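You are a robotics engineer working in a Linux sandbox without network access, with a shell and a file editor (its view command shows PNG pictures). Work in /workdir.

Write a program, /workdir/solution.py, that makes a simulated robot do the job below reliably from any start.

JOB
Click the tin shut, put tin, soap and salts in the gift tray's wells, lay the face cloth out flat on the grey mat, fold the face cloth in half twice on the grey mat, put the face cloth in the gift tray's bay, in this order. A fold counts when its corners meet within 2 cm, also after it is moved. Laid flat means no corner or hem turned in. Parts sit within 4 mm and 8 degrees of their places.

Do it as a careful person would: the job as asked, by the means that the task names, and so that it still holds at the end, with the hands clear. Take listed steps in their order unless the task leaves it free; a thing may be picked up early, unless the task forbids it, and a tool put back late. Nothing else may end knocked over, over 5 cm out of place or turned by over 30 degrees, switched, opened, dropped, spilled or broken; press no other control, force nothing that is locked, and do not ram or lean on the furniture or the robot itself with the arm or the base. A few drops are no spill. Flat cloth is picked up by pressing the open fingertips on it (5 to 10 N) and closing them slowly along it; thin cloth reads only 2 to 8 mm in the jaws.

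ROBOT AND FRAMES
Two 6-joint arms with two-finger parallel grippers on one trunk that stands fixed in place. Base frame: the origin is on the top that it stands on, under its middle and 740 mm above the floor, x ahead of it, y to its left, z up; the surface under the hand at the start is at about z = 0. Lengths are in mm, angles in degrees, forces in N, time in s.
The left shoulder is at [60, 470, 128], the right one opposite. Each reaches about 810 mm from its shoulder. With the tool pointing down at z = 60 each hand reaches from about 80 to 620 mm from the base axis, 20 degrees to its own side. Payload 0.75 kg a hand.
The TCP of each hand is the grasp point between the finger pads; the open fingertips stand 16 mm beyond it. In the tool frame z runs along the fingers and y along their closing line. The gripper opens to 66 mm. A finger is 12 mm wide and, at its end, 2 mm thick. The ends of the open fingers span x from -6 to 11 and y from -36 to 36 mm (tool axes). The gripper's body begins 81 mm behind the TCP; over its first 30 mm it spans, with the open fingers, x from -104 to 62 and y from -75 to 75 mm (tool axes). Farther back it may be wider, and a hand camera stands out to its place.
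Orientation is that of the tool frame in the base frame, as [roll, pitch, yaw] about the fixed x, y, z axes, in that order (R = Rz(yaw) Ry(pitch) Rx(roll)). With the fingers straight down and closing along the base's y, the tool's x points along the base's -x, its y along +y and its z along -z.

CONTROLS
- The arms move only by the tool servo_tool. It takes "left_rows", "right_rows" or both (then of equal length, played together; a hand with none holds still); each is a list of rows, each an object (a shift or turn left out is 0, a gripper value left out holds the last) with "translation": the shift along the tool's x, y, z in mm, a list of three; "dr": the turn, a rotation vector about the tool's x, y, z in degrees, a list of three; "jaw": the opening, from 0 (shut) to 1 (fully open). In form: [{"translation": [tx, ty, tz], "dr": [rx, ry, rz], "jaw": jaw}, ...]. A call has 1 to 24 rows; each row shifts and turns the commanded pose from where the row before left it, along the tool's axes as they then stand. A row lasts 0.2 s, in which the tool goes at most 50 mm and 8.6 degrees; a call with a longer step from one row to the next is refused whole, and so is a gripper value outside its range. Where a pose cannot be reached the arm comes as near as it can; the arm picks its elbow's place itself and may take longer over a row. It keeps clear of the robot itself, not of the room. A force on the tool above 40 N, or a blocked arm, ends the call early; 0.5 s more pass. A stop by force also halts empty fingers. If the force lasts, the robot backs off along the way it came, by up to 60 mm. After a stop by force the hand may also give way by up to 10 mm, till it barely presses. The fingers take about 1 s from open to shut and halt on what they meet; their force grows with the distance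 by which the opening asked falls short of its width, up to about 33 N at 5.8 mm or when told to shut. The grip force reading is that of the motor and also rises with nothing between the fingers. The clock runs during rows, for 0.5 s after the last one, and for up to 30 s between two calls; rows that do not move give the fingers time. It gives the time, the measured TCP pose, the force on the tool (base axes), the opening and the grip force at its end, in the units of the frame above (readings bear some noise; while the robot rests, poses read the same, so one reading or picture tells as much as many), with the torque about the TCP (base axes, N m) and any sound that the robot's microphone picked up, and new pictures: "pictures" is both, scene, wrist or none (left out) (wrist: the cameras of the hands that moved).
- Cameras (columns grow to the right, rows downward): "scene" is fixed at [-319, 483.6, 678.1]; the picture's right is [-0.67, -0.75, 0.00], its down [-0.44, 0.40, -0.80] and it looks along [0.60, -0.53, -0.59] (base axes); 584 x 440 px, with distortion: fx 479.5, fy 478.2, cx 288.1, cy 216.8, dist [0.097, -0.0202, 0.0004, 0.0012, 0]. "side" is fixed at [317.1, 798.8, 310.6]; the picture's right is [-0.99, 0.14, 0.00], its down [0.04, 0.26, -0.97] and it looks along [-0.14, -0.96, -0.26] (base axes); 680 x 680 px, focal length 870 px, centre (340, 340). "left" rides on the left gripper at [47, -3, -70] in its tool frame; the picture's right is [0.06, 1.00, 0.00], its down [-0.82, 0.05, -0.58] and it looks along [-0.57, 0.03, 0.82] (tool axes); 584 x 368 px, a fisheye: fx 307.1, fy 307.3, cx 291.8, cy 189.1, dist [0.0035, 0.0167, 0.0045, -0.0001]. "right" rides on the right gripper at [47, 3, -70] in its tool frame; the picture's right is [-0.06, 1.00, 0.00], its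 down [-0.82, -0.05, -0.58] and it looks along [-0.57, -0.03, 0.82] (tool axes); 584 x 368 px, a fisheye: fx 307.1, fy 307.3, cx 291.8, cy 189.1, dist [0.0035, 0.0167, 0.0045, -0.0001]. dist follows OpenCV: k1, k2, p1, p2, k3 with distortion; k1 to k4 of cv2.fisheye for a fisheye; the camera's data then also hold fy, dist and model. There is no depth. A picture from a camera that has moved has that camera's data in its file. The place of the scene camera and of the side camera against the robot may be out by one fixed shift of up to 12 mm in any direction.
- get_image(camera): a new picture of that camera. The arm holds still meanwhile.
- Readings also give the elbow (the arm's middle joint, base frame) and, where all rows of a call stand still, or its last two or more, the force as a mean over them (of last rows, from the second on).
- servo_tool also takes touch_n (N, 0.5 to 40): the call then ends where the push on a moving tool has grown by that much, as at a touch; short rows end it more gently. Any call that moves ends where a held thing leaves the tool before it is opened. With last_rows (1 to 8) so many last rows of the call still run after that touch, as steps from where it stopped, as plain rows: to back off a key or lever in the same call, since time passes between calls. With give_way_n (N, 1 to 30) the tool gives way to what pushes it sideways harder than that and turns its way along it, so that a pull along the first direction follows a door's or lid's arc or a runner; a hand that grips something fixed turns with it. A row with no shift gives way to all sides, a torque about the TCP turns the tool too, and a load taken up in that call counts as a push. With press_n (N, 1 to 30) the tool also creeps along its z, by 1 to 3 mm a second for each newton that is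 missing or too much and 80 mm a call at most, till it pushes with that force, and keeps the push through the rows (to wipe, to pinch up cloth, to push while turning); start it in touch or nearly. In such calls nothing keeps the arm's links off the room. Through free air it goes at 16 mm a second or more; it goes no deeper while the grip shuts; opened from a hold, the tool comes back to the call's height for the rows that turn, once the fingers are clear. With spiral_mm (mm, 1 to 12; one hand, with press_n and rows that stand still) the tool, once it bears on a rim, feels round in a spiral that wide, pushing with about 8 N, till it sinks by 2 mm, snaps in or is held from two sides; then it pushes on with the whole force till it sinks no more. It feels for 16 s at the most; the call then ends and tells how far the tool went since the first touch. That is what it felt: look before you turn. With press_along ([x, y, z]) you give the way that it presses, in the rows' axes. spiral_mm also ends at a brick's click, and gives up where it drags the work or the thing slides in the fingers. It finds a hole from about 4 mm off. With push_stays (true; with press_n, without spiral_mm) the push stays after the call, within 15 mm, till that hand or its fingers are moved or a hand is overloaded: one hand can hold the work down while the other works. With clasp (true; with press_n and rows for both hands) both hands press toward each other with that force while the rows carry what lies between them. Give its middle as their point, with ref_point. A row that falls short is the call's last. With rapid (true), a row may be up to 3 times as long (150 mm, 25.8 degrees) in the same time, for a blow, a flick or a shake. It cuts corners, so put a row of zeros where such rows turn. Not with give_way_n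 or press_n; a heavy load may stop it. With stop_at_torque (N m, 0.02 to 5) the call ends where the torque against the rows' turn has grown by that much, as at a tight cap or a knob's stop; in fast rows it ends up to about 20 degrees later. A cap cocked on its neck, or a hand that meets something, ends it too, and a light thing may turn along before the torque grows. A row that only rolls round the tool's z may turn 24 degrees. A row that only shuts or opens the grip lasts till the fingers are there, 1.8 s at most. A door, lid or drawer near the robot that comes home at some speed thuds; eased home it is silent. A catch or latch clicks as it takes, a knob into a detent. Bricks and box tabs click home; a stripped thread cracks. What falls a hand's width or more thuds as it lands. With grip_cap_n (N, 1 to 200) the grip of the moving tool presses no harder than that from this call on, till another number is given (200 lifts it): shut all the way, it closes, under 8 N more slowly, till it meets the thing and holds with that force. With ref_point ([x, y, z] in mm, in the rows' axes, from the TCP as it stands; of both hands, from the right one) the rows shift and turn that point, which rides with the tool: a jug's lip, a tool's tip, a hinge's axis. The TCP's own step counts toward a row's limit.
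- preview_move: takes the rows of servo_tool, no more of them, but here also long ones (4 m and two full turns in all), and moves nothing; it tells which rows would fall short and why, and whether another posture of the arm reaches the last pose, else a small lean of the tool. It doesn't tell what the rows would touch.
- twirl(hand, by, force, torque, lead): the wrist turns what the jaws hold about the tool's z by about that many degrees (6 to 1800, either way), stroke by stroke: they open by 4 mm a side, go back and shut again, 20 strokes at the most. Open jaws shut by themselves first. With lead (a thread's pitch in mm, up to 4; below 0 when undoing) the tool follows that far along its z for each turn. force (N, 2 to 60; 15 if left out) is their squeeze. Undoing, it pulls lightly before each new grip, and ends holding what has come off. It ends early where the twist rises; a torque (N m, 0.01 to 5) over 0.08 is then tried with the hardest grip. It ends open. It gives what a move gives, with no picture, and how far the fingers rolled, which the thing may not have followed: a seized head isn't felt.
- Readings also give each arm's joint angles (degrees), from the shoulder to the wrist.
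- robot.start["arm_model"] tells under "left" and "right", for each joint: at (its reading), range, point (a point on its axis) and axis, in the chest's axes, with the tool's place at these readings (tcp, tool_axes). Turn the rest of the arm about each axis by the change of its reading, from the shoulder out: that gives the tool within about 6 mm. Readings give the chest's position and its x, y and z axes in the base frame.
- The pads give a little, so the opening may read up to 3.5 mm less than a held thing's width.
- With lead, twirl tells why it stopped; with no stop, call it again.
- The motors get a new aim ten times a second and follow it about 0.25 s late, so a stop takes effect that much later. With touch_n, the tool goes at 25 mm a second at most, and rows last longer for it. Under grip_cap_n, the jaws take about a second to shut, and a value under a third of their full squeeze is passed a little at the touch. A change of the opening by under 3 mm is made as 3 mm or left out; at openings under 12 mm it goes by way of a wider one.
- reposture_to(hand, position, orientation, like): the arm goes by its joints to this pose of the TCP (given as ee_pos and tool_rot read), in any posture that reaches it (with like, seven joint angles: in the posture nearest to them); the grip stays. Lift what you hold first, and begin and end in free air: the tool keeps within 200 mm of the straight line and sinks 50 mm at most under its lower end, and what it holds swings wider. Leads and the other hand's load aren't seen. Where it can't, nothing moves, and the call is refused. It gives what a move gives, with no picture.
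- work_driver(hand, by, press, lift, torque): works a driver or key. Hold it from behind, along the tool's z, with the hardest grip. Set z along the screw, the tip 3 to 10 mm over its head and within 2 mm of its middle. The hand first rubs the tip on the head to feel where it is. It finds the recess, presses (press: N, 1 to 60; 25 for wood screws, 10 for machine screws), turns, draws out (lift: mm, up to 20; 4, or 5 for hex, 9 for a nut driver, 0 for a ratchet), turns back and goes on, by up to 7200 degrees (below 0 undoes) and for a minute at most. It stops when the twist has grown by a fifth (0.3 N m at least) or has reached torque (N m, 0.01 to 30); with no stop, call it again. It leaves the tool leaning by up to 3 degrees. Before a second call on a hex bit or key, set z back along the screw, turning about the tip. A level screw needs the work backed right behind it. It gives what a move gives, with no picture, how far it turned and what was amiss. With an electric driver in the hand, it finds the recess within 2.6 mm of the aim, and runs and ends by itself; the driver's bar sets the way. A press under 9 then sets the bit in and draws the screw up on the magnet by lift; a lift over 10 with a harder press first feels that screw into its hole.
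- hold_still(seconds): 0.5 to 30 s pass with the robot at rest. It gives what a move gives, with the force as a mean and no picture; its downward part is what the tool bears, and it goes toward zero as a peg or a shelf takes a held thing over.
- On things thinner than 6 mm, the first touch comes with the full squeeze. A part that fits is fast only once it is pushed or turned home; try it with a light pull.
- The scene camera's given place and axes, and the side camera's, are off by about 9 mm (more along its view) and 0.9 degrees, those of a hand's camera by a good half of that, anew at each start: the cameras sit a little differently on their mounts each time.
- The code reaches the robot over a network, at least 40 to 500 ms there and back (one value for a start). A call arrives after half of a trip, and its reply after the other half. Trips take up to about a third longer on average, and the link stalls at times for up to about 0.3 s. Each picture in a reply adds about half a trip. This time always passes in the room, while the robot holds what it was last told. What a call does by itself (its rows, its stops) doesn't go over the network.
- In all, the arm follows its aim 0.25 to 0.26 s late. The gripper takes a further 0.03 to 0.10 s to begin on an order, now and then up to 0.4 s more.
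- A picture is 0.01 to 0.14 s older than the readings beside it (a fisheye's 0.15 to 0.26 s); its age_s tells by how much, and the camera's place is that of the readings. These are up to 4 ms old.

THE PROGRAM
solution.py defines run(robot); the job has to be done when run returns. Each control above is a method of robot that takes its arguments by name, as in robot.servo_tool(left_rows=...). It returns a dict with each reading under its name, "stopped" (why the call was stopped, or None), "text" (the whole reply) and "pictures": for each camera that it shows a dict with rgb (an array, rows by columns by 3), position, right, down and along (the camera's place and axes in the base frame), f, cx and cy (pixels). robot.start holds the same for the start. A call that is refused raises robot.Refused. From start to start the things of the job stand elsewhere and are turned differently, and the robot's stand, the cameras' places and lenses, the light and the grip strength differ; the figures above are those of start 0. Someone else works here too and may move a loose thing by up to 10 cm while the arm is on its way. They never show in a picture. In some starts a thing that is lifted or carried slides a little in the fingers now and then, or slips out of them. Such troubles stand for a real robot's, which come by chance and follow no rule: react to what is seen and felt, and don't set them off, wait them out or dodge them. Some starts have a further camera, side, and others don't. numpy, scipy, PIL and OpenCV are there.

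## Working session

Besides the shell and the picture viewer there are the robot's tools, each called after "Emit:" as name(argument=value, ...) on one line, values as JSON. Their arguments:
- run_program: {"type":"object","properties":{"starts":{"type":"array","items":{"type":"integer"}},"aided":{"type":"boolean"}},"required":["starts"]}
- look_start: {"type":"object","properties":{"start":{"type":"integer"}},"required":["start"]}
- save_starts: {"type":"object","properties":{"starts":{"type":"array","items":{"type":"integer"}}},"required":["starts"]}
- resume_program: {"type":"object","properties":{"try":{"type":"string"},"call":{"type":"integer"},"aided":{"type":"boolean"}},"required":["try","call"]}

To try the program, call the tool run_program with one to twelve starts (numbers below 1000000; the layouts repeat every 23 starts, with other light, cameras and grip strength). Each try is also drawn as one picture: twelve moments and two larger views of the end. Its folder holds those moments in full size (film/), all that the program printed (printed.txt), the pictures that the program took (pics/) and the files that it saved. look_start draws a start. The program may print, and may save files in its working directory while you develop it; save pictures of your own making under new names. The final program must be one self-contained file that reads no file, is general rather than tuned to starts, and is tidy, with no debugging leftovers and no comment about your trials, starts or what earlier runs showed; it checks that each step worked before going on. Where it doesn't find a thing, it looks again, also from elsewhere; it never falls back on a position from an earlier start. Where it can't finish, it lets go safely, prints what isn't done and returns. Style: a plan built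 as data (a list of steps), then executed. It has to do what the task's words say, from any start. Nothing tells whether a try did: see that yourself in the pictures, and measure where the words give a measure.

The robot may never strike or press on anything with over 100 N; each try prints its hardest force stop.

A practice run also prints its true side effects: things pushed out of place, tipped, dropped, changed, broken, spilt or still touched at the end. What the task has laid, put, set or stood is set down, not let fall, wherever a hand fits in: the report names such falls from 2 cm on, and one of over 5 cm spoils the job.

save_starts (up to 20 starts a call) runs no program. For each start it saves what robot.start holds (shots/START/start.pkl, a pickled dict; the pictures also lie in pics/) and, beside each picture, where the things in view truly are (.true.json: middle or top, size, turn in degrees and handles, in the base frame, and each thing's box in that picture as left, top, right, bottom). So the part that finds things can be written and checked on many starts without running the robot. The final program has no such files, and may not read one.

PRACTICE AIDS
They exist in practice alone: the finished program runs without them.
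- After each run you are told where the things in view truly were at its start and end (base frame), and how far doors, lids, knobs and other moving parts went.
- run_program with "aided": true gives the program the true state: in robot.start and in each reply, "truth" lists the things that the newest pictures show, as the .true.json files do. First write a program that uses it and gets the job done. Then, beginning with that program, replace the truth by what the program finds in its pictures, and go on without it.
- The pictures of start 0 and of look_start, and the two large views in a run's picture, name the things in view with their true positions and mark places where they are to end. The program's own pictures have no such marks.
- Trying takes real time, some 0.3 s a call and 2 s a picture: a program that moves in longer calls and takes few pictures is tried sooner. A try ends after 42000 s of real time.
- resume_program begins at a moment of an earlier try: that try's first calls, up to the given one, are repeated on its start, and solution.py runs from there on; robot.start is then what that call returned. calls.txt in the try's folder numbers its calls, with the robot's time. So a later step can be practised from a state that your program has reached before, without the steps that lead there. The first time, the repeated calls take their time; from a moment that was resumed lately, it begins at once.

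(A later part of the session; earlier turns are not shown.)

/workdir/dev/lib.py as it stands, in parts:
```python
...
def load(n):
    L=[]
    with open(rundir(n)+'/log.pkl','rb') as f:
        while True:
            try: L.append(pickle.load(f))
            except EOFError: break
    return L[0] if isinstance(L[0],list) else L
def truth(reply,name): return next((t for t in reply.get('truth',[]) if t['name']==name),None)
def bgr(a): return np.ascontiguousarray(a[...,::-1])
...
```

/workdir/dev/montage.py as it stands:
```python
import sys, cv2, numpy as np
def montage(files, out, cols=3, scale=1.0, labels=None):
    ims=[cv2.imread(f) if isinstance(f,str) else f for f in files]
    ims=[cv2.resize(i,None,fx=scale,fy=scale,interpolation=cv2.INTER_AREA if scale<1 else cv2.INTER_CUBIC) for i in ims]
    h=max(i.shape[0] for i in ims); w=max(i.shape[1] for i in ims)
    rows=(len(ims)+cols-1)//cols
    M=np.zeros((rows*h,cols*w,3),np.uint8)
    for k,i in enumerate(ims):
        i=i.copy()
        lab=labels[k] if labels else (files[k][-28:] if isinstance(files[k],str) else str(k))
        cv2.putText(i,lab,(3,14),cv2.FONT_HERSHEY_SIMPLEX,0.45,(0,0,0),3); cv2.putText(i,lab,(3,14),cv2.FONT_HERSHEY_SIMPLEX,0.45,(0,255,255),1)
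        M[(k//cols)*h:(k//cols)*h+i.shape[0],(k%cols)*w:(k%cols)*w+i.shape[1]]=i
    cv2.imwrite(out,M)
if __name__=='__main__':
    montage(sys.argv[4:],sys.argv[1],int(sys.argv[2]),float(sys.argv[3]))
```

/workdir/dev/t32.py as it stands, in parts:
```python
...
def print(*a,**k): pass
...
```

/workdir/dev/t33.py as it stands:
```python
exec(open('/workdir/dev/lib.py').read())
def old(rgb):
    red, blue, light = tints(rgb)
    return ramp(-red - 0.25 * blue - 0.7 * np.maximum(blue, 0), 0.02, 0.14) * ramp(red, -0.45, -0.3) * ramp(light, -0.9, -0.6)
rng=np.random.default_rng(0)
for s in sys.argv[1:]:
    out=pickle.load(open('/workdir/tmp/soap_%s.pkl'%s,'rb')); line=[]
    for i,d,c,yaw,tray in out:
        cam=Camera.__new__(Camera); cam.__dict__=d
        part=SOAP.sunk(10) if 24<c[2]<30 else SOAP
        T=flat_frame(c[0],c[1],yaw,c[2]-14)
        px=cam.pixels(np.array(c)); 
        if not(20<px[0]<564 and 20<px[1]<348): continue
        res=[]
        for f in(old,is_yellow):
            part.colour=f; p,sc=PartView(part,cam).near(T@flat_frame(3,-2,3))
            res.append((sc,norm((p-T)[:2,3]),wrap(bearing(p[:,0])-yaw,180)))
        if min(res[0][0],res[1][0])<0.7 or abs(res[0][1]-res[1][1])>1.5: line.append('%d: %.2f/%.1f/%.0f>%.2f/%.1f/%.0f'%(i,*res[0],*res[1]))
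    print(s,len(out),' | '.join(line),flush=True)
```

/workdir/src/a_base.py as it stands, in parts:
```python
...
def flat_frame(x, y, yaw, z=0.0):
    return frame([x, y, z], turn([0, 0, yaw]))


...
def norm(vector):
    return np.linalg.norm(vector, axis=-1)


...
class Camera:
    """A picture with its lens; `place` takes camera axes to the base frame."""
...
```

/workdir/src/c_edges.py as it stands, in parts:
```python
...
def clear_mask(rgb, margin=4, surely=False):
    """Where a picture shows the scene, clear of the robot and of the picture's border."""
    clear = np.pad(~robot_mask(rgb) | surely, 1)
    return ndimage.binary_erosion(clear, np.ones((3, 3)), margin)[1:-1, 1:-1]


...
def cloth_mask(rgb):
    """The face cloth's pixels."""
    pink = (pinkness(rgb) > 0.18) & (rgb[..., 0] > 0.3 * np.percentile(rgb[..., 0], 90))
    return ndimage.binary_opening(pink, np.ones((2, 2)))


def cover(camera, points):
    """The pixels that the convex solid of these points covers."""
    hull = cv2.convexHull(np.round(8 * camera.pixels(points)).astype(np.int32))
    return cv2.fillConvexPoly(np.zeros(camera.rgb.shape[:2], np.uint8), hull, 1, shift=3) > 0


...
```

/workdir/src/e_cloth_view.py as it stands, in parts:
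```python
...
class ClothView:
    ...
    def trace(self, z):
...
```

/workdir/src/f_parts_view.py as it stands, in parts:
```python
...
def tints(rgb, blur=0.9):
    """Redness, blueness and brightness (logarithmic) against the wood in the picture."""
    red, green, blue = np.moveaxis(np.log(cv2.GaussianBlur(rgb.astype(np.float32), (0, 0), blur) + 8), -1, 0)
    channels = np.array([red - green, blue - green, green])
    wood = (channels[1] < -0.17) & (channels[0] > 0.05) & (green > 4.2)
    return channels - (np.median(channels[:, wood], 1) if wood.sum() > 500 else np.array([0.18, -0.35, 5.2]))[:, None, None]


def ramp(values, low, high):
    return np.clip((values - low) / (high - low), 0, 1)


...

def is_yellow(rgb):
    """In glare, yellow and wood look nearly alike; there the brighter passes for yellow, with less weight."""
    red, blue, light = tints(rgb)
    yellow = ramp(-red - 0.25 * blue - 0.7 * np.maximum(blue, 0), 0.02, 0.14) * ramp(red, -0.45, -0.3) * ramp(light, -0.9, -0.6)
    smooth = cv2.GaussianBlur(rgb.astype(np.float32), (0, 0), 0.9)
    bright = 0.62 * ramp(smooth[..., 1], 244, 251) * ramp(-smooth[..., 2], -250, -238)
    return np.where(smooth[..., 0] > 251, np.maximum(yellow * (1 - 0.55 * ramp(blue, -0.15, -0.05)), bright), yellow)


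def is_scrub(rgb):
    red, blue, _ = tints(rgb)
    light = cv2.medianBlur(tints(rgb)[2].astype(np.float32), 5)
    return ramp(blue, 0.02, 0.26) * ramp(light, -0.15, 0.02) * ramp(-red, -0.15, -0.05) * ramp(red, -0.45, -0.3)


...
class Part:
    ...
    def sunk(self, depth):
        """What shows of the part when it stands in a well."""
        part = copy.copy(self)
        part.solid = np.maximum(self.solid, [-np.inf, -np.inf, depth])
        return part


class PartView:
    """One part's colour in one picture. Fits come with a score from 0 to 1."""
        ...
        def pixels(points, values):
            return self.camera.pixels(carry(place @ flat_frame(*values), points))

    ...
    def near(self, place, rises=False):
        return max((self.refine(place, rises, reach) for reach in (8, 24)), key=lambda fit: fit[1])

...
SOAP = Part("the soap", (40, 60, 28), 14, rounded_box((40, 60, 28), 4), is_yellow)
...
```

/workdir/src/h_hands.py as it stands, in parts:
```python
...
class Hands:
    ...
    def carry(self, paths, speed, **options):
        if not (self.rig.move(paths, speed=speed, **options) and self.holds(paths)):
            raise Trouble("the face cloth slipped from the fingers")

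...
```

View /workdir/tmp/m1.png

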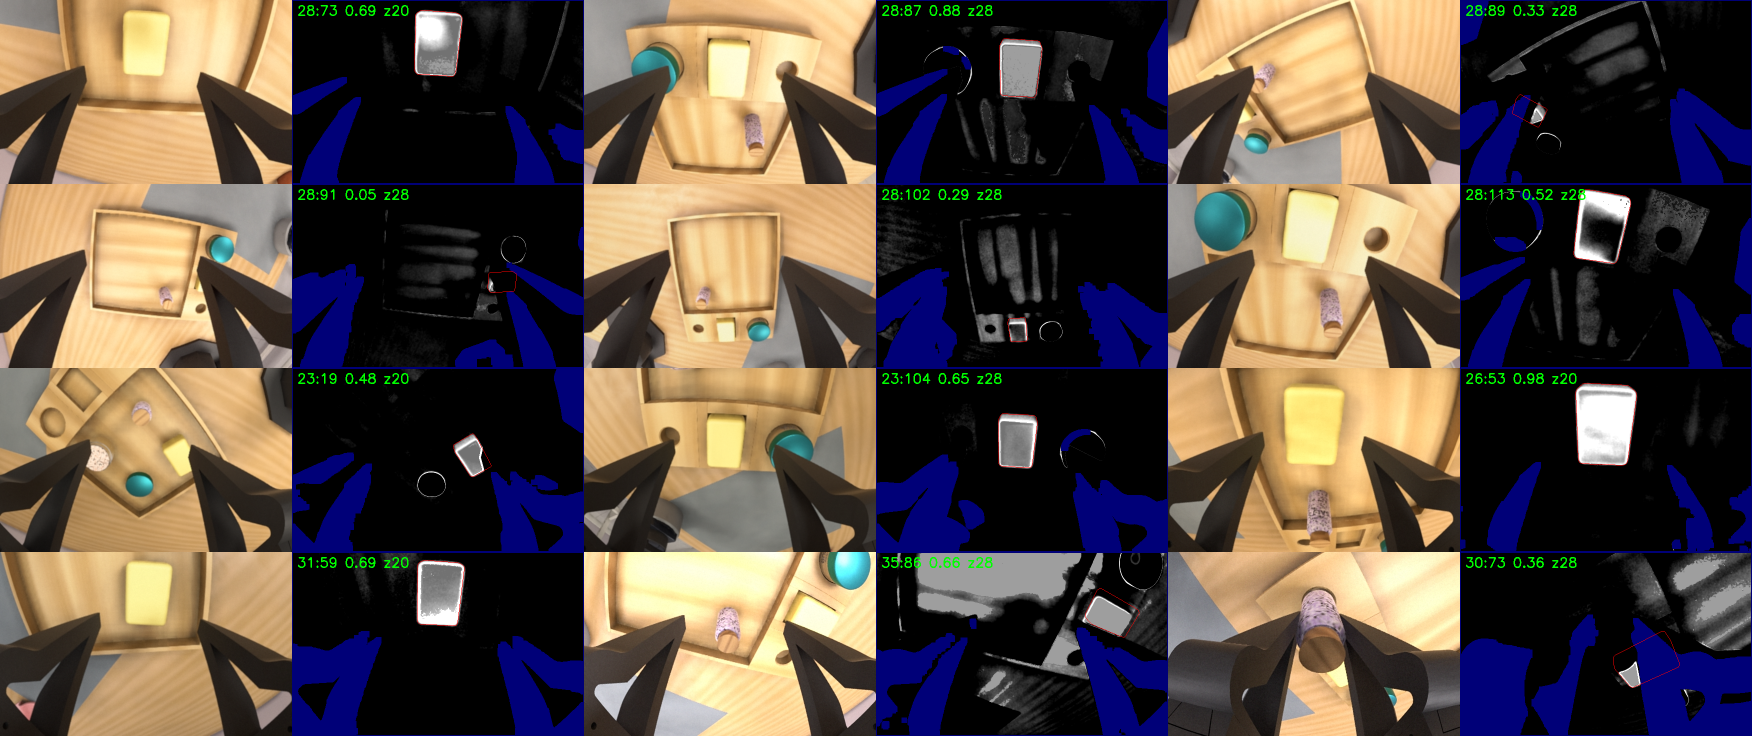

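```bash
cd /workdir && cat > dev/t35.py <<'E'
exec(open('/workdir/dev/lib.py').read())
for a in sys.argv[1:]:
    s,k=a.split(':'); out=pickle.load(open('/workdir/tmp/soap_%s.pkl'%s,'rb'))
    for i,d,c,yaw,tray in out:
        if i==int(k):
            cam=Camera.__new__(Camera); cam.__dict__=d
            part=SOAP.sunk(10) if 24<c[2]<30 else SOAP
            T=flat_frame(c[0],c[1],yaw,c[2]-14); v=PartView(part,cam); p,sc=v.near(T)
            ins=cover(cam,carry(p,part.solid)); ar=ndimage.binary_dilation(ins,iterations=14)&~ndimage.binary_dilation(ins,iterations=3)&v.clear
            ins=ndimage.binary_erosion(ins,iterations=4)&v.clear
            sm=cv2.GaussianBlur(cam.rgb.astype(np.float32),(0,0),.9)
            f=lambda m:[sm[m][np.argsort(sm[m].sum(1))[int(q*m.sum())]].astype(int).tolist() for q in(.1,.5,.9)]
            print(a,'soap',f(ins),'wood',f(ar),'med',np.median(sm[v.clear],0).astype(int))
E
python3 dev/t35.py 28:73 28:87 28:102 28:113 28:104 28:93 23:19 23:104 26:53 31:59 35:86 35:69 35:100 32:87 32:70 34:57 30:52
```

```text
28:73 soap [[247, 219, 123], [254, 242, 155], [254, 249, 179]] wood [[155, 116, 70], [222, 172, 112], [244, 205, 152]] med [228 178 121]
28:87 soap [[254, 245, 164], [254, 252, 207], [254, 252, 215]] wood [[187, 146, 94], [234, 187, 133], [248, 206, 147]] med [227 178 131]
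28:102 soap [[223, 193, 105], [245, 241, 199], [246, 241, 201]] wood [[194, 152, 98], [226, 180, 120], [242, 199, 130]] med [231 182 130]
28:113 soap [[250, 240, 160], [247, 242, 193], [248, 243, 204]] wood [[168, 132, 83], [215, 170, 117], [238, 198, 143]] med [223 175 127]
28:104 soap [[254, 253, 165], [254, 254, 202], [254, 254, 216]] wood [[182, 142, 91], [230, 181, 120], [253, 212, 149]] med [236 186 133]
28:93 soap [[237, 204, 109], [254, 253, 217], [254, 254, 219]] wood [[212, 168, 107], [245, 193, 130], [253, 217, 142]] med [251 199 142]
23:19 soap [[92, 81, 48], [254, 241, 148], [254, 247, 158]] wood [[48, 39, 29], [185, 151, 100], [208, 173, 125]] med [193 153 104]
23:104 soap [[238, 214, 116], [254, 239, 145], [254, 240, 147]] wood [[160, 128, 83], [193, 151, 91], [206, 165, 107]] med [184 146 107]
26:53 soap [[253, 227, 117], [253, 235, 125], [254, 244, 139]] wood [[170, 131, 79], [210, 166, 102], [236, 189, 124]] med [211 163 104]
31:59 soap [[246, 229, 137], [252, 244, 158], [254, 245, 160]] wood [[156, 128, 87], [184, 147, 96], [198, 166, 122]] med [193 155 110]
35:86 soap [[247, 234, 141], [254, 254, 221], [254, 254, 227]] wood [[89, 70, 53], [247, 199, 144], [254, 239, 177]] med [253 222 166]
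35:69 soap [[254, 254, 176], [254, 254, 217], [254, 254, 226]] wood [[212, 168, 115], [252, 204, 155], [254, 224, 180]] med [253 211 152]
35:100 soap [[254, 254, 180], [253, 254, 212], [254, 254, 217]] wood [[183, 143, 98], [247, 197, 142], [253, 229, 182]] med [246 194 141]
32:87 soap [[72, 60, 43], [134, 122, 75], [247, 232, 136]] wood [[140, 116, 81], [171, 141, 95], [203, 169, 118]] med [200 169 134]
32:70 soap [[225, 197, 100], [254, 254, 214], [254, 254, 222]] wood [[195, 164, 117], [252, 213, 158], [254, 229, 177]] med [237 198 150]
34:57 soap [[63, 53, 41], [227, 208, 111], [253, 254, 177]] wood [[51, 43, 32], [177, 151, 105], [213, 182, 128]] med [209 175 135]
30:52 soap [[254, 254, 173], [254, 254, 204], [254, 254, 216]] wood [[200, 163, 117], [239, 190, 132], [253, 214, 162]] med [249 200 148]
```

```bash
cd /workdir && python3 - <<'E'
import re
p='src/f_parts_view.py'; s=open(p).read()
a=s.index('def is_yellow'); b=s.index('def is_scrub')
s=s[:a]+'''def is_yellow(rgb):
    """In glare, yellow and wood look nearly alike; there the brighter passes for yellow, with less weight."""
    red, blue, light = tints(rgb)
    yellow = ramp(-red - 0.25 * blue - 0.7 * np.maximum(blue, 0), 0.02, 0.14)
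    yellow *= ramp(red, -0.45, -0.3) * ramp(light, -0.9, -0.6)
    red, green, blue = np.moveaxis(cv2.GaussianBlur(rgb.astype(np.float32), (0, 0), 0.9) + 1, -1, 0)
    glare = ramp(green / red, 0.95, 0.975) * ramp(green, 225, 235) * ramp(-blue / green, -0.97, -0.93)
    return np.maximum(yellow * (1 - 0.35 * glare), 0.65 * glare)


'''+s[b:]
open(p,'w').write(s)
E
(python3 dev/t33.py 28 23 32 24 26 29 & python3 dev/t33.py 34 35 30 31 36 42; wait)
```

```text
34 17 54: 0.27/4.2/1>0.27/4.5/1 | 57: 0.61/5.0/1>0.61/5.1/0
28 31 45: 0.61/1.6/-0>0.85/1.6/-0 | 87: 0.37/0.4/-1>0.96/0.5/-1 | 89: 0.35/2.0/-2>0.35/2.0/-2 | 91: 0.06/1.6/10>0.07/1.6/10 | 93: 0.24/3.1/1>0.84/2.2/-1 | 98: 0.33/2.0/-2>0.33/2.0/-1 | 100: 0.07/2.6/11>0.10/1.5/5 | 102: 0.29/3.0/0>0.83/2.3/-2 | 104: 0.56/1.3/-1>0.98/1.3/-1 | 107: 0.34/2.3/-0>0.34/2.3/-0 | 109: 0.06/0.9/3>0.07/1.0/1 | 111: 0.27/3.0/0>0.33/3.1/0 | 113: 0.52/1.1/-1>0.98/1.1/-1
35 21 23: 0.11/4.7/4>0.11/4.7/4 | 37: 0.32/5.5/0>0.32/5.5/0 | 38: 0.11/6.0/-0>0.11/6.0/-0 | 52: 0.46/5.1/0>0.85/5.2/0 | 56: 0.69/4.7/1>0.77/4.8/1 | 69: 0.29/5.9/-0>0.93/9.0/0 | 86: 0.08/8.4/0>0.67/6.9/0 | 100: 0.56/6.3/0>0.93/6.3/0
23 25 111: 0.16/2.1/-0>0.16/2.1/-0
30 15 52: 0.59/2.5/-1>0.97/2.4/-1 | 73: 0.35/2.6/-1>0.35/2.5/-1
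32 19 70: 0.43/2.8/-0>0.96/3.0/0 | 87: 0.58/3.1/1>0.58/3.1/1
31 15 25: 0.62/5.6/0>0.62/5.6/0 | 30: 0.64/5.7/0>0.64/5.7/0 | 44: 0.68/5.0/-0>0.68/5.1/-0 | 45: 0.61/5.7/0>0.61/5.7/0 | 80: 0.09/2.1/-3>0.09/2.1/-3
24 15 77: 0.16/5.0/-1>0.16/5.0/-1
36 15 18: 0.68/8.9/-0>0.68/8.9/-0 | 23: 0.54/9.8/-1>0.54/9.8/-1 | 37: 0.34/9.8/-2>0.34/9.8/-2 | 38: 0.15/8.7/-5>0.15/8.8/-5 | 43: 0.45/14.3/-2>0.45/14.3/-2 | 51: 0.00/12.7/2>0.00/12.7/2
26 16 17: 0.65/10.1/1>0.65/10.1/1 | 18: 0.64/9.8/0>0.64/9.8/0 | 53: 0.93/9.5/-0>0.63/2.8/-0 | 67: 0.19/10.6/0>0.19/10.6/0
42 15 72: 0.64/0.8/-1>0.64/0.8/-1 | 77: 0.13/2.5/0>0.13/2.5/0
29 16 86: 0.24/6.5/-0>0.23/6.7/-1
```

```bash
cd /workdir && for s in 23 24 26 29 30 31 32 34 35 36 42; do echo "== $s"; grep -E "^   corners|^   cloth|^!  (sheet|draw|plan)" runs/035_start$s/trace.txt | sed 's/array//g; s/\.\([],]\)/\1/g; s/  */ /g' | awk '/plan/{print substr($0,1,30); exit} {print substr($0,1,200)}' | head -7; done; cat dev/t29.py | head -40
```

```text
== 23
 corners [(([ 196, -594]), 39, 2.1), (([ 324, -408]), -126, 2.7), (([ 230, -435]), -34, 3.7), (([ 321, -659]), 104, 4.8), (([ 263, -632]), 43, 5.2), (([ 353, -513]), -157, 5.5)]
 cloth [[369, -432, 3], [438, -337, 4], [438, -67, 3], [206, -212, 5]] 0.73 39.0
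! sheet 0.70 [261. 289. 280. 183] 29.2 True <0.73 [117 270 274 274]>
 corners [(([ 209, -209]), -12, 2.1), (([ 375, -428]), 93, 2.2), (([443, -61]), -118, 3.2)]
 cloth [[350, -362, 3], [376, -95, 4], [107, -47, 3], [78, -317, 6]] 0.99 9.0
! sheet 0.97 [270. 274. 283. 277] 3.7 True <0.99 [268 273 272 276]>
 corners [(([ 355, -360]), 124, 1.9), (([379, -91]), -142, 2.1), (([ 81, -321]), 32, 2.6), (([107, -43]), -52, 3.3)]
== 24
 corners [(([ 204, -482]), 26, 2.4), (([ 347, -301]), -134, 3.3)]
 cloth [[363, -381, 3], [421, -288, 4], [444, -18, 3], [209, -155, 6]] 0.68 38.0
! sheet 0.66 [285. 289. 276. 154] 30.0 True <0.68 [110 271 272 273]>
 corners [(([ 356, -382]), 91, 2.2), (([ 201, -156]), -15, 2.5), (([440, -16]), -126, 4.1)]
 cloth [[96, -277, 3], [371, -272, 4], [373, 3, 3], [97, -1, 6]] 1.0 6.0
! sheet 1.01 [283. 280. 283. 280] 4.0 True <1.00 [275 275 276 276]>
 corners [(([369, 6]), -132, 1.9), (([ 89, -282]), 46, 1.9), (([90, -0]), -43, 2.2), (([ 366, -279]), 134, 2.5)]
== 26
 corners [(([ 197, -624]), 46, 2.1), (([ 289, -410]), -110, 2.4), (([ 200, -457]), -25, 3.6)]
 cloth [[364, -439, 3], [447, -338, 4], [440, -69, 3], [207, -215, 7]] 0.75 37.0
! sheet 0.72 [253. 291. 277. 197] 32.1 True <0.75 [131 269 275 274]>
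 corners [(([ 370, -439]), 91, 1.3), (([ 212, -216]), -15, 2.1), (([449, -68]), -114, 4.1), (([ 309, -383]), 73, 4.6), (([ 317, -389]), 4, 5.0)]
 cloth [[350, -367, 3], [373, -98, 4], [104, -55, 3], [78, -324, 8]] 0.98 8.0
! sheet 0.96 [273. 273. 276. 277] 3.8 True <0.98 [270 272 270 275]>
 corners [(([381, -98]), -140, 2.3), (([ 358, -370]), 127, 2.6), (([112, -53]), -51, 2.6), (([ 84, -325]), 32, 2.9)]
== 29
 corners [(([ 173, -460]), 35, 2.0), (([ 203, -290]), -36, 3.8), (([ 307, -515]), 110, 3.9), (([ 301, -262]), -124, 4.3), (([ 333, -370]), -153, 5.0)]
 cloth [[313, -337, 3], [402, -287, 4], [436, -22, 3], [195, -153, 4]] 0.66 41.0
! sheet 0.65 [311. 291. 221. 157] 56.9 True <0.66 [102 267 274 219]>
 corners [(([ 187, -153]), -16, 2.7), (([ 298, -347]), 70, 3.8), (([432, -19]), -123, 3.9), (([ 371, -334]), 135, 4.1)]
 cloth [[99, -328, 3], [370, -333, 4], [398, -68, 3], [127, -63, 4]] 0.96 8.0
! sheet 0.96 [271. 273. 278. 282] 8.5 True <0.96 [271 266 271 266]>
 corners [(([ 93, -332]), 43, 1.7), (([393, -69]), -139, 1.8), (([ 365, -337]), 130, 2.2), (([119, -62]), -47, 2.3)]
== 30
 corners [(([ 355, -438]), -131, 2.1), (([ 206, -614]), 21, 2.3)]
 cloth [[390, -435, 3], [443, -343, 4], [438, -71, 3], [214, -224, 5]] 0.7 39.0
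! sheet 0.68 [285. 292. 280. 157] 29.1 True <0.70 [106 272 271 275]>
 corners [(([ 387, -434]), 95, 1.7), (([ 208, -224]), -11, 2.0), (([438, -67]), -121, 3.4), (([ 425, -389]), 163, 5.9)]
 cloth [[357, -367, 3], [376, -100, 4], [107, -58, 3], [83, -328, 7]] 0.98 8.0
! sheet 0.97 [272. 275. 277. 279] 4.7 True <0.98 [268 272 271 277]>
 corners [(([ 77, -326]), 32, 1.6), (([ 354, -366]), 127, 1.7), (([373, -95]), -140, 2.0), (([100, -52]), -50, 3.6)]
== 31
 corners [(([ 200, -501]), 38, 2.1), (([ 333, -312]), -127, 3.1), (([ 236, -332]), -41, 3.3), (([ 326, -562]), 107, 4.3)]
 cloth [[345, -424, 3], [419, -333, 4], [440, -64, 3], [199, -193, 5]] 0.72 40.0
! sheet 0.69 [271. 288. 274. 174] 33.7 True <0.72 [117 270 273 273]>
 corners [(([ 201, -196]), -16, 2.5), (([445, -64]), -123, 4.1)]
! draw [ 430. -258] [ 96. -27]
! draw [ 252. -221] [-135. 37]
 cloth [[190, -398, 3], [443, -305, 4], [350, -53, 3], [92, -143, 5]] 0.99 7.0
== 32
 corners [(([ 214, -597]), 44, 2.4), (([ 330, -391]), -121, 3.1), (([ 369, -496]), -146, 3.6)]
 cloth [[366, -444, 3], [447, -346, 4], [440, -76, 3], [209, -220, 6]] 0.75 39.0
! sheet 0.74 [268. 290. 280. 193] 32.6 True <0.75 [127 270 272 274]>
 corners [(([ 367, -442]), 92, 1.4), (([ 204, -219]), -15, 2.6), (([441, -70]), -118, 3.7)]
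 cloth [[350, -371, 3], [375, -102, 4], [106, -57, 3], [77, -325, 7]] 0.98 8.0
! sheet 0.98 [275. 277. 283. 278] 5.0 True <0.98 [270 273 270 277]>
 corners [(([ 353, -372]), 126, 2.2), (([375, -97]), -141, 2.2), (([ 75, -329]), 30, 2.6), (([102, -52]), -51, 3.4)]
== 34
 corners [(([ 228, -567]), 52, 2.5), (([ 254, -344]), -100, 2.8), (([ 360, -569]), 130, 3.4), (([ 326, -431]), -131, 5.4)]
 cloth [[323, -384, 3], [415, -323, 3], [435, -63, 3], [209, -218, 5]] 0.63 45.0
! sheet 0.61 [281. 288. 203. 183] 66.4 True <0.63 [110 261 274 201]>
 corners [(([ 213, -222]), -13, 2.7), (([440, -63]), -110, 3.4), (([ 324, -395]), 79, 4.5)]
 cloth [[346, -360, 3], [358, -140, 4], [103, -47, 3], [73, -317, 6]] 0.93 36.0
! sheet 0.92 [262. 267. 289. 278] 31.5 True <0.93 [220 271 272 276]>
 corners [(([ 364, -141]), -162, 2.1), (([ 353, -364]), 127, 2.4), (([ 78, -324]), 32, 2.7), (([106, -45]), -55, 2.9)]
== 35
 corners [(([ 225, -624]), 42, 1.9), (([ 287, -405]), -106, 2.7), (([ 373, -643]), 126, 4.2)]
 cloth [[384, -436, 3], [454, -332, 4], [435, -65, 3], [212, -221, 5]] 0.74 37.0
! sheet 0.72 [254. 288. 277. 202] 37.5 True <0.74 [125 268 272 275]>
 corners [(([ 383, -441]), 94, 1.8), (([ 213, -224]), -14, 2.1), (([440, -68]), -111, 2.9)]
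 cloth [[353, -354, 3], [369, -85, 4], [100, -47, 3], [79, -318, 6]] 0.98 9.0
! sheet 0.98 [273. 276. 281. 278] 3.6 True <0.98 [269 272 272 276]>
 corners [(([ 79, -321]), 33, 1.7), (([ 356, -359]), 127, 2.3), (([375, -88]), -140, 2.3), (([102, -44]), -54, 3.7)]
== 36
 corners [(([ 226, -552]), 49, 2.0), (([ 296, -340]), -110, 3.3), (([ 359, -580]), 117, 3.6), (([ 211, -386]), -17, 3.9)]
 cloth [[344, -440, 3], [440, -337, 4], [433, -68, 3], [197, -208, 4]] 0.76 37.0
! sheet 0.74 [252. 286. 275. 212] 36.6 True <0.76 [141 269 274 275]>
 corners [(([ 199, -210]), -18, 2.3), (([ 343, -443]), 87, 2.4), (([437, -69]), -115, 3.3)]
 cloth [[349, -361, 3], [371, -100, 4], [102, -48, 3], [76, -319, 5]] 0.97 18.0
! sheet 0.95 [267. 273. 280. 274] 3.2 True <0.97 [262 274 272 276]>
 corners [(([ 349, -366]), 126, 1.4), (([ 374, -103]), -144, 2.4), (([ 78, -321]), 33, 2.5), (([105, -47]), -54, 2.7)]
== 42
 corners [(([ 217, -567]), 41, 2.2), (([ 322, -361]), -114, 3.3), (([ 231, -398]), -30, 4.6), (([ 346, -616]), 108, 4.6)]
 cloth [[359, -440, 3], [418, -338, 4], [388, -69, 3], [173, -238, 4]] 0.73 41.0
! sheet 0.72 [266. 289. 281. 184] 30.9 True <0.73 [118 271 273 275]>
 corners [(([ 363, -440]), 101, 2.1), (([ 173, -236]), -8, 2.2), (([390, -63]), -111, 2.7)]
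exec(open('/workdir/dev/dry.py').read())
uv=tell=lambda *a:''; trueC=lambda F:np.zeros((4,3))
import builtins
def print(*a,**k):
    if any(w in str(a[0]) for w in('bent','BAD','==','unreach','trouble','plan')): builtins.print(*a,end=' ')
class ClothView:
    def __init__(s,*a): pass
    def corner_near(s,c,*a): return c
for s in range(20):
    builtins.print(); print('==',s); F=dry(s); F.world.camera=lambda a:None; F.view=V(F.goal,(279,279)); F.packer.find_tray=lambda:None
    sizes=[(142,286),(142,142)]
    def find(p,*a): F.view=V(p,sizes.pop(0)); builtins.print(p.round(),end=' ')
    F.find=find; F.hands.view=lambda *a:None
    try:
        F.fold_once(); F.fold_twice(); F.pack()
    except Trouble as e: print('trouble',e)
```

```bash
cd /workdir && cat dev/t30.py; cat dev/logwrap.py; python3 dev/t30.py 35:24,35:29,35:26,35:34 done left,right 4 0.75
```

```text
exec(open('/workdir/dev/lib.py').read())
# wrist pictures (apex, down) of fold 1
ims=[];labs=[]
for rs in sys.argv[1].split(','):
    run,s=rs.split(':'); d='/workdir/runs/%03d_start%s'%(int(run),s); L=load(d); n=0; marks=[]
    for l in open(d+'/trace.txt'):
        if l.startswith('#'): n=int(l.split()[0][1:])
        if l.startswith('!'): marks.append((l[1:].split()[0],n))
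    for cam in sys.argv[3].split(','):
      for tag in sys.argv[2].split(','):
        name,_,k=tag.partition(':'); n=[n for t,n in marks if t==name][int(k or 0)]
        i=next(i for i in range(n,-1,-1) if cam in (L[i]['out'].get('pictures') or {})); im=bgr(L[i]['out']['pictures'][cam]['rgb'])
        g=(im/255.)**0.8*255; ims.append(g[20:368,92:492].astype(np.uint8)); labs.append('%s #%d %s %s'%(rs,i,tag,cam[0]))
montage(ims,'/workdir/tmp/m1.png',int(sys.argv[4]),float(sys.argv[5]),labs)


import pickle as _pickle, time as _time
np.set_printoptions(suppress=True, linewidth=200, precision=1)
class _Log:
    def __init__(s, robot):
        s._r = robot; s.start = robot.start; s.Refused = robot.Refused; s.n = 0
        s.f = open('log.pkl', 'wb'); s.t0 = _time.time(); s.note(dict(name='start', kw={}, out=robot.start))
    def note(s, rec):
        _pickle.dump(rec, s.f); s.f.flush()
    def __getattr__(s, name):
        def call(**kw):
            out = getattr(s._r, name)(**kw); s.n += 1; s._last = out
            s.note(dict(name=name, kw=kw, out=out, wall=_time.time() - s.t0))
            if name != 'preview_move' and 'time_s' in out:
                line = '#%d t%.1f w%.0f' % (s.n, out['time_s'], _time.time() - s.t0)
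                for h in ('left', 'right'):
                    if h + '_rows' in kw:
                        line += ' %s %s F%s g%.1f/%.0f' % (h[0].upper(), np.array(out[h + '_ee_pos']), np.array(out[h + '_ft_force']).round(0), out[h + '_finger_gap'], out[h + '_grasp_force'])
                extra = [l for l in out['text'].split('\n') if l and not l.startswith(('time_s', 'left_', 'right_', 'chest', 'left joints', 'right joints'))]
                print(line, list(out.get('pictures') or {}) or '', ' | '.join(extra)[:260], flush=True)
            else:
                print('#%d' % s.n, name, kw.get('camera', ''), flush=True)
            return out
        return call
def truth(reply, name):
    return next((t for t in reply.get('truth', []) if t['name'] == name), None)
_run = run
def run(robot):
    import sys, traceback
    real = sys.stdout; sys.stdout = open('trace.txt', 'w', buffering=1); log = _Log(robot)
    try:
        return _run(log)
    except BaseException:
        traceback.print_exc(file=sys.stdout); raise
    finally:
        sys.stdout.close(); sys.stdout = real
        print('wall %.0f s' % (_time.time() - log.t0), '|', ' / '.join(l.strip() for l in open('trace.txt') if l.startswith('!'))[:int(globals().get("ECHO",1500))])
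```

View /workdir/tmp/m1.png

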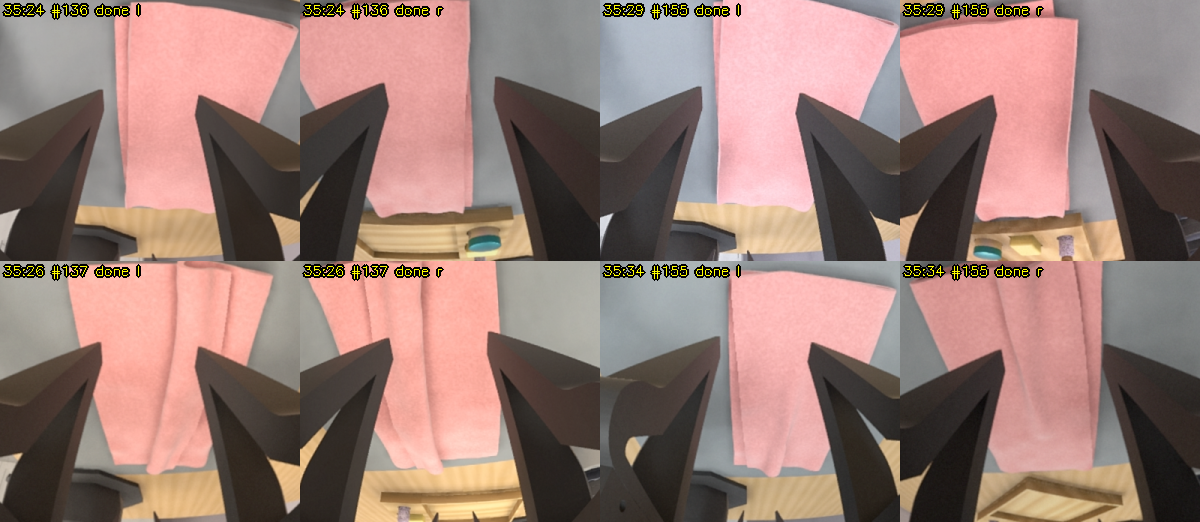

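```bash
cd /workdir && for s in 29 34; do grep -E "^!" runs/035_start$s/trace.txt | awk '/plan/{p=1} p' | cut -c1-190; done; python3 dev/t30.py 35:29,35:34 corner:4,apex:1,down:1,done:1,square right 5 0.8
```

```text
!  plan 8 36 45 8 -5,-278,3 -281,-273,4 -284,3,3 -6,-1,4
!  corner [ 0.3 -4.6]
!  corner [ 0.9 -0. ]
!  took [4.0, 7.2] [array([-6., -4.,  4.]), array([-3.,  3.,  5.])] -29,-280,3 -274,-267,5 -269,-3,11 -27,-1,4
!  taut [array([393.2, -30.6,   7.6]), array([ 389.8, -255.4,    9.6])] -8,-274,3 -248,-268,10 -253,0,15 -12,5,4
!  corner [1.3 1.8]
!  corner [-2.8 10.8]
!  apex ['38.3', '37.5'] -8,-276,3 -153,-272,107 -159,2,105 -10,3,4
!  down [array([1., 2., 1.]), array([ 2., -1.,  0.])] -8,-276,3 -51,-260,30 -68,3,38 -10,3,4
!  open -8,-276,3 -10,-249,52 -28,-9,52 -10,3,4
!  done -8,-276,3 7,-262,15 -19,11,13 -10,3,5 <0.52 [ 23 274  14 279]>
!  strip [286. 142. 289. 145.] 8.0
!  plan 0 10 30 0 -287,11,3 -274,-4,15 0,13,13 -8,4,5
!  corner [-0.  -0.6]
!  took [8.3] [array([1., 2., 6.])] -286,31,20 -286,5,30 -20,10,13 -29,1,5
!  taut [array([ 202.8, -273.7,   17.3])] -260,27,32 -263,3,43 -2,5,13 -11,-3,5
!  corner [-0.  -0.4]
!  apex ['39.2'] -158,27,120 -132,7,135 -4,5,13 -13,-3,5
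!  down [array([ 0., -1.,  1.])] -55,28,42 -15,17,45 -4,5,12 -13,-3,5
!  open -33,24,27 -2,16,28 -4,4,10 -13,-3,5
!  done -25,21,26 1,12,14 -4,4,9 -13,-4,5 <4:28 al[-15  12   6  -3] ac[ 13   4  -5 -12] z[26 14  9  5] top42>
!  square [139. 148. 152. 136.] 8.3
!  stack [-4.5  0. ] <4:28 al[-16  12   6  -2] ac[ 12   4  -4 -12] z[26 14  9  5] top42>
!  took 4.7 <4:22 al[-13   4   5   3] ac[ 9 -1 -4 -3] z[38 16  9  3] top47>
!  hang 4.0 <4:34 al[-14   7   5   1] ac[20 -5 -8 -6] z[274 242 236 231] top274>
!  laid 3.6 <4:30 al[-11   4   5   3] ac[17 -4 -8 -5] z[46 29 23 16] top49>
!  bay <4:30 al[-8  8  6 -6] ac[18 -4 -8 -8] z[32 19 15 11] top40> [ 45. -99.]
! step have the gift tray where it stood 488
!  plan 28 43 45 8 -273,-282,3 -275,-4,4 2,1,3 1,-273,6
!  corner [-1.   3.2]
!  corner [-4.   0.3]
!  took [10.2, 6.5] [array([-1., -4.,  3.]), array([-1.,  3.,  3.])] -265,-273,1 -267,-13,4 -21,3,3 -23,-273,6
!  taut [array([397.5, -96.5,   4.7]), array([ 382.7, -324.6,    9.7])] -242,-272,9 -235,-20,2 8,-1,3 3,-279,6
!  corner [-8.7 -0.9]
!  corner [-0.1 -2.6]
!  apex ['36.3', '48.2'] -165,-268,107 -156,-13,89 -1,0,3 -5,-277,6
!  down [array([1., 1., 0.]), array([ 1., -1.,  3.])] -75,-263,40 -57,-8,27 4,-1,3 -6,-275,6
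!  open -33,-255,58 -16,-9,47 4,-1,3 -6,-275,6
!  done -27,-274,10 3,-3,15 5,-1,3 -6,-276,6 <2: [ -2   2 -12] [-21   0  -4]>
!  strip [284. 139. 283. 138.] 3.3
!  plan 0 10 45 0 -278,20,10 -5,0,15 -3,-2,3 -278,-1,6
!  corner [-1.5  0.1]
!  took [11.2] [array([2., 3., 4.])] -271,24,19 -26,-7,15 -23,-9,3 -286,16,15
!  taut [array([ 184.2, -330.8,   16.8])] -249,22,33 -14,-15,15 -10,-16,3 -263,15,31
!  corner [-15.1   0.4]
!  apex ['39.9'] -153,32,123 -16,-1,15 -12,-2,3 -167,24,125
!  down [array([ 2.,  1., -1.])] -50,19,47 -16,-1,15 -12,-2,3 -61,10,54
!  open -22,16,38 -16,-1,15 -12,-2,3 -32,-5,31
!  done -15,8,18 -16,-1,14 -12,-2,3 -31,-10,18 <4:24 al[  3   3   7 -13] ac[ 9  0 -1 -9] z[18 14  3 18] top32>
!  square [137. 146. 142. 145.] 11.1
!  stack [7.3 1.7] <4:24 al[  3   3   7 -12] ac[ 10   0   0 -10] z[18 14  3 18] top32>
!  took 8.5 <4:19 al[-3 -3 12 -7] ac[ 6 -4  0 -2] z[34 20  3 13] top40>
!  hang 7.8 <4:67 al[ 18   9 -31   3] ac[ 16   6 -30   8] z[240 229  27 225] top264>
!  laid 7.5 <0.23 [ 18 134 130  24]>
!  bay <0.28 [ 14 139 127  26]> [-47. -10.]
! step have the gift tray where it stood 506
```

View /workdir/tmp/m1.png

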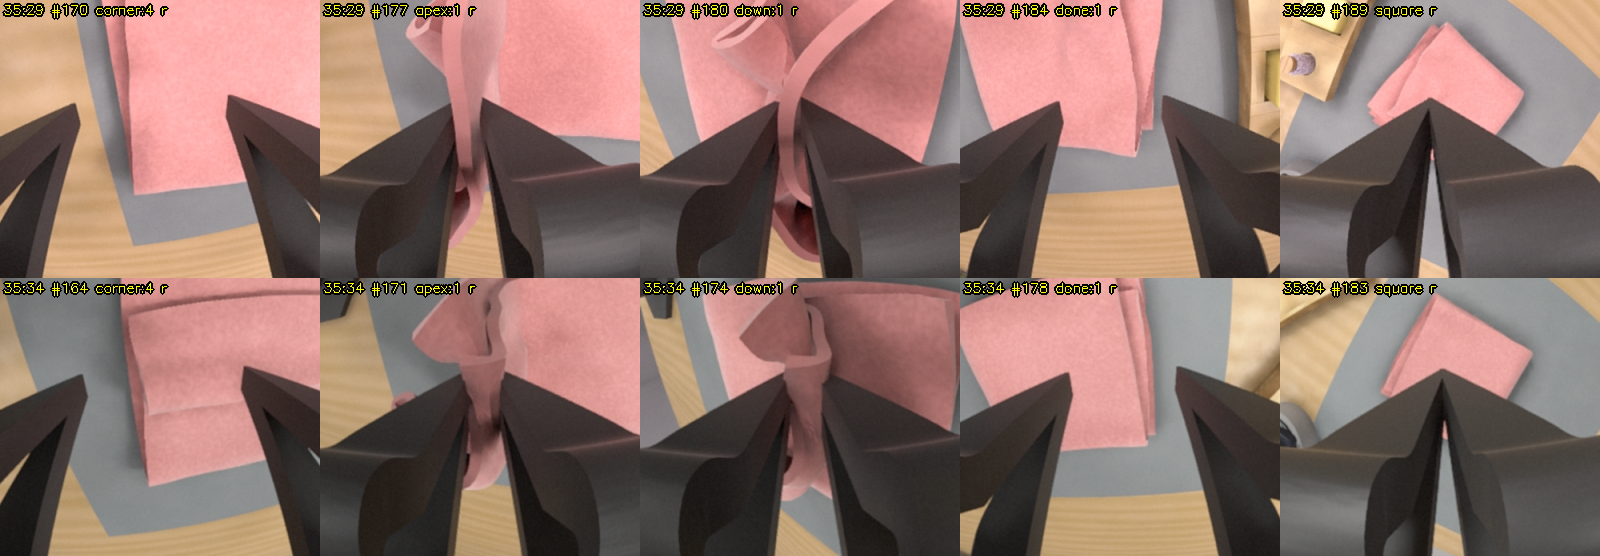

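```bash
cd /workdir && cat > dev/t36.py <<'E'
exec(open('/workdir/dev/lib.py').read())
# fixed-camera crops round the cloth at '!' tags: run:start,... tags cols scale [half]
ims=[];labs=[]; half=int(sys.argv[5]) if len(sys.argv)>5 else 110
for rs in sys.argv[1].split(','):
    run,s=rs.split(':'); d='/workdir/runs/%03d_start%s'%(int(run),s); L=load(d); n=0; marks=[]
    for l in open(d+'/trace.txt'):
        if l.startswith('#'): n=int(l.split()[0][1:])
        if l.startswith('!'): marks.append((l[1:].split()[0],n))
    for tag in sys.argv[2].split(','):
        name,_,k=tag.partition(':')
        try: n=[n for t,n in marks if t==name][int(k or 0)]
        except IndexError: ims.append(np.zeros((300,400,3),np.uint8)); labs.append(rs+' -'); continue
        i=next(i for i in range(n,-1,-1) if L[i]['name']=='get_image'); o=L[i]['out']; pic=list(o['pictures'].values())[0]; c=Camera(pic)
        t=truth(o,'face cloth'); p=np.array(t['centre'],float) if t else np.array([200,-100,10.]); x,y=c.pixels(p); r=half*c.focal[0]/norm(p-c.place[:3,3])
        M=np.array([[200/r,0,200-x*200/r],[0,200/r,150-y*200/r]]); ims.append(cv2.warpAffine(bgr(c.rgb),M,(400,300),flags=cv2.INTER_CUBIC)); labs.append('%s #%d %s'%(rs,i,tag))
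montage(ims,'/workdir/tmp/m1.png',int(sys.argv[3]),float(sys.argv[4]),labs)
E
python3 dev/t36.py 35:29,35:34 took:1,down:1,open:1,done:1,took:2,hang,laid,bay 4 0.9
```

```text
(no output)
```

View /workdir/tmp/m1.png

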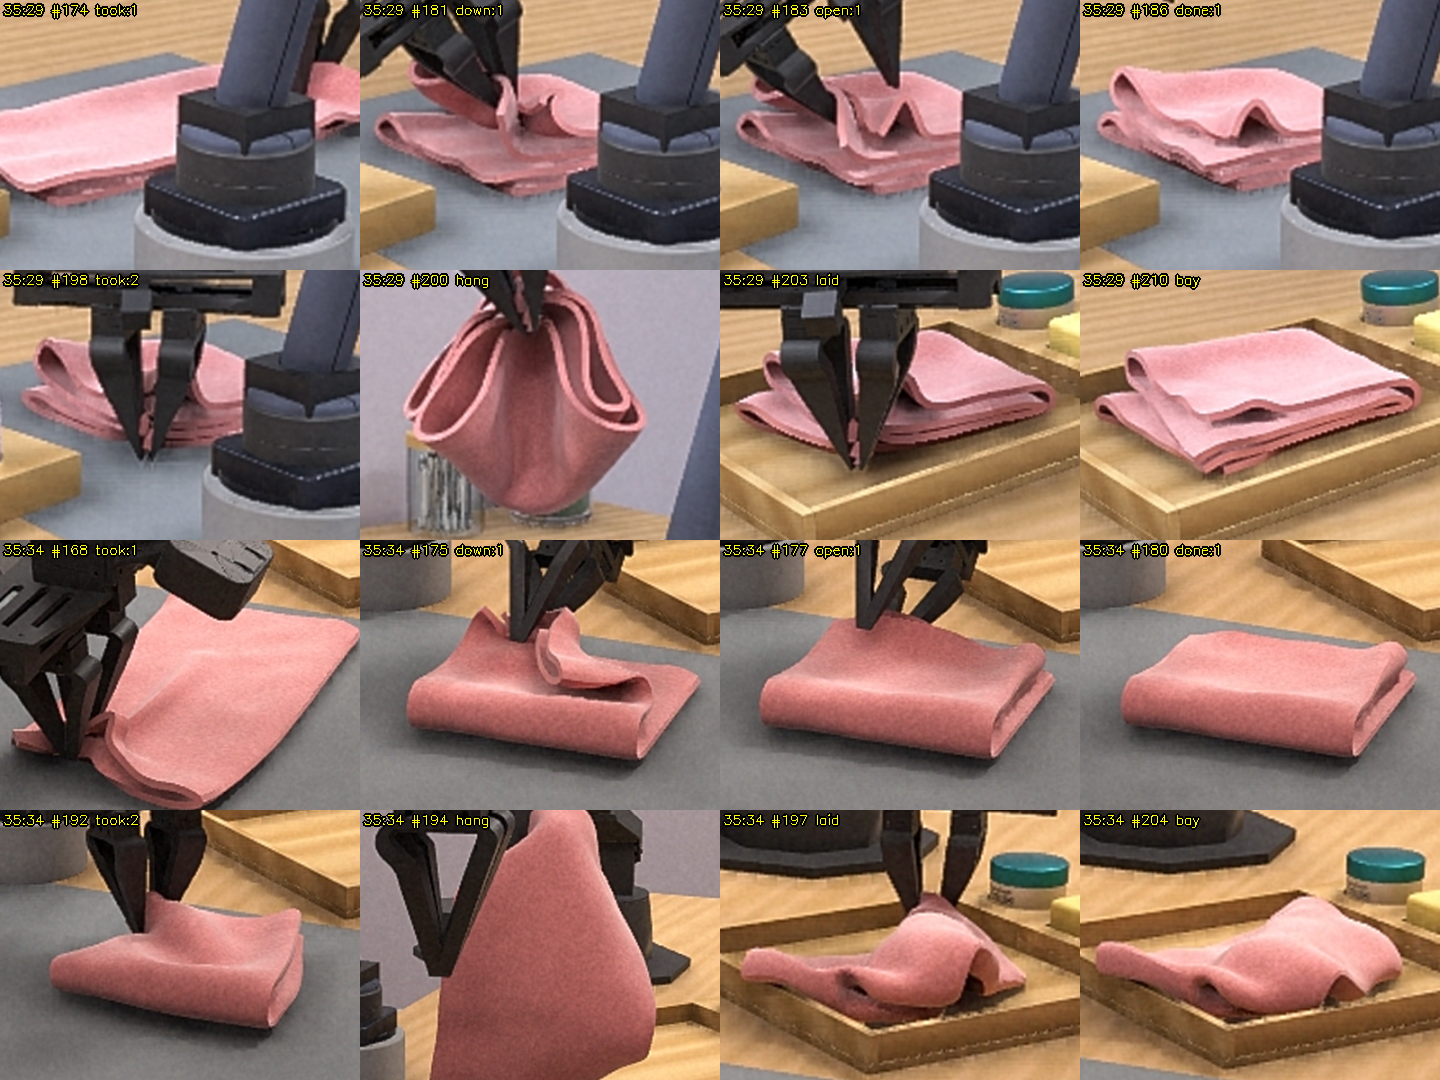

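```bash
cd /workdir && tail -12 runs/035_start24/trace.txt | cut -c1-170; python3 - <<'E'
exec(open('/workdir/dev/lib.py').read())
ims=[]
for s in (24,30,31):
    L=load('runs/035_start%d'%s); n=0
    for l in open('runs/035_start%d/trace.txt'%s):
        if l.startswith('#'): n=int(l.split()[0][1:])
        if l.startswith('!  corner None'): k=n
    im=L[k]['out']['pictures']['right']['rgb']; m=cloth_mask(im); c=clear_mask(im,3); o=bgr(im).copy(); o[m]=o[m]*[.5,1,.5]; o[~c]=o[~c]*[1,.3,.3]+[60,0,0]; ims.append(o)
cv2.imwrite('tmp/m1.png',np.hstack(ims))
E
```

```text
!  strip [286. 143. 288. 139.] 9.0
#153 get_image side
   true [[160, -273, 3], [155, -261, 16], [176, 10, 14], [164, 5, 7]] way [0.0183, 0.9998] o [156.0, 15.8]
!  plan 0 10 30 0 -289,9,3 -277,4,16 -5,20,14 -11,8,7
#154 t393.9 w1221 R [ 191.8 -253.4   77.1] F[0. 0. 3.] g60.2/0  
#155 t395.3 w1225 R [ 192.6 -252.3   60.5] F[1. 0. 4.] g60.2/0 ['right'] 
   corner [None, None]
!  corner None
! trouble the face cloth is not where it was
#156 t396.8 w1228 R [ 192.1 -252.9  111.3] F[-0.  1. -5.] g60.2/0  
#157 t399.0 w1232 R [ 278.9 -417.6  231.6] F[-4. -0. -4.] g60.2/0  
#158 t400.1 w1234 L [276.3 417.7 233.4] F[-1.  1.  0.] g39.7/0  
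```

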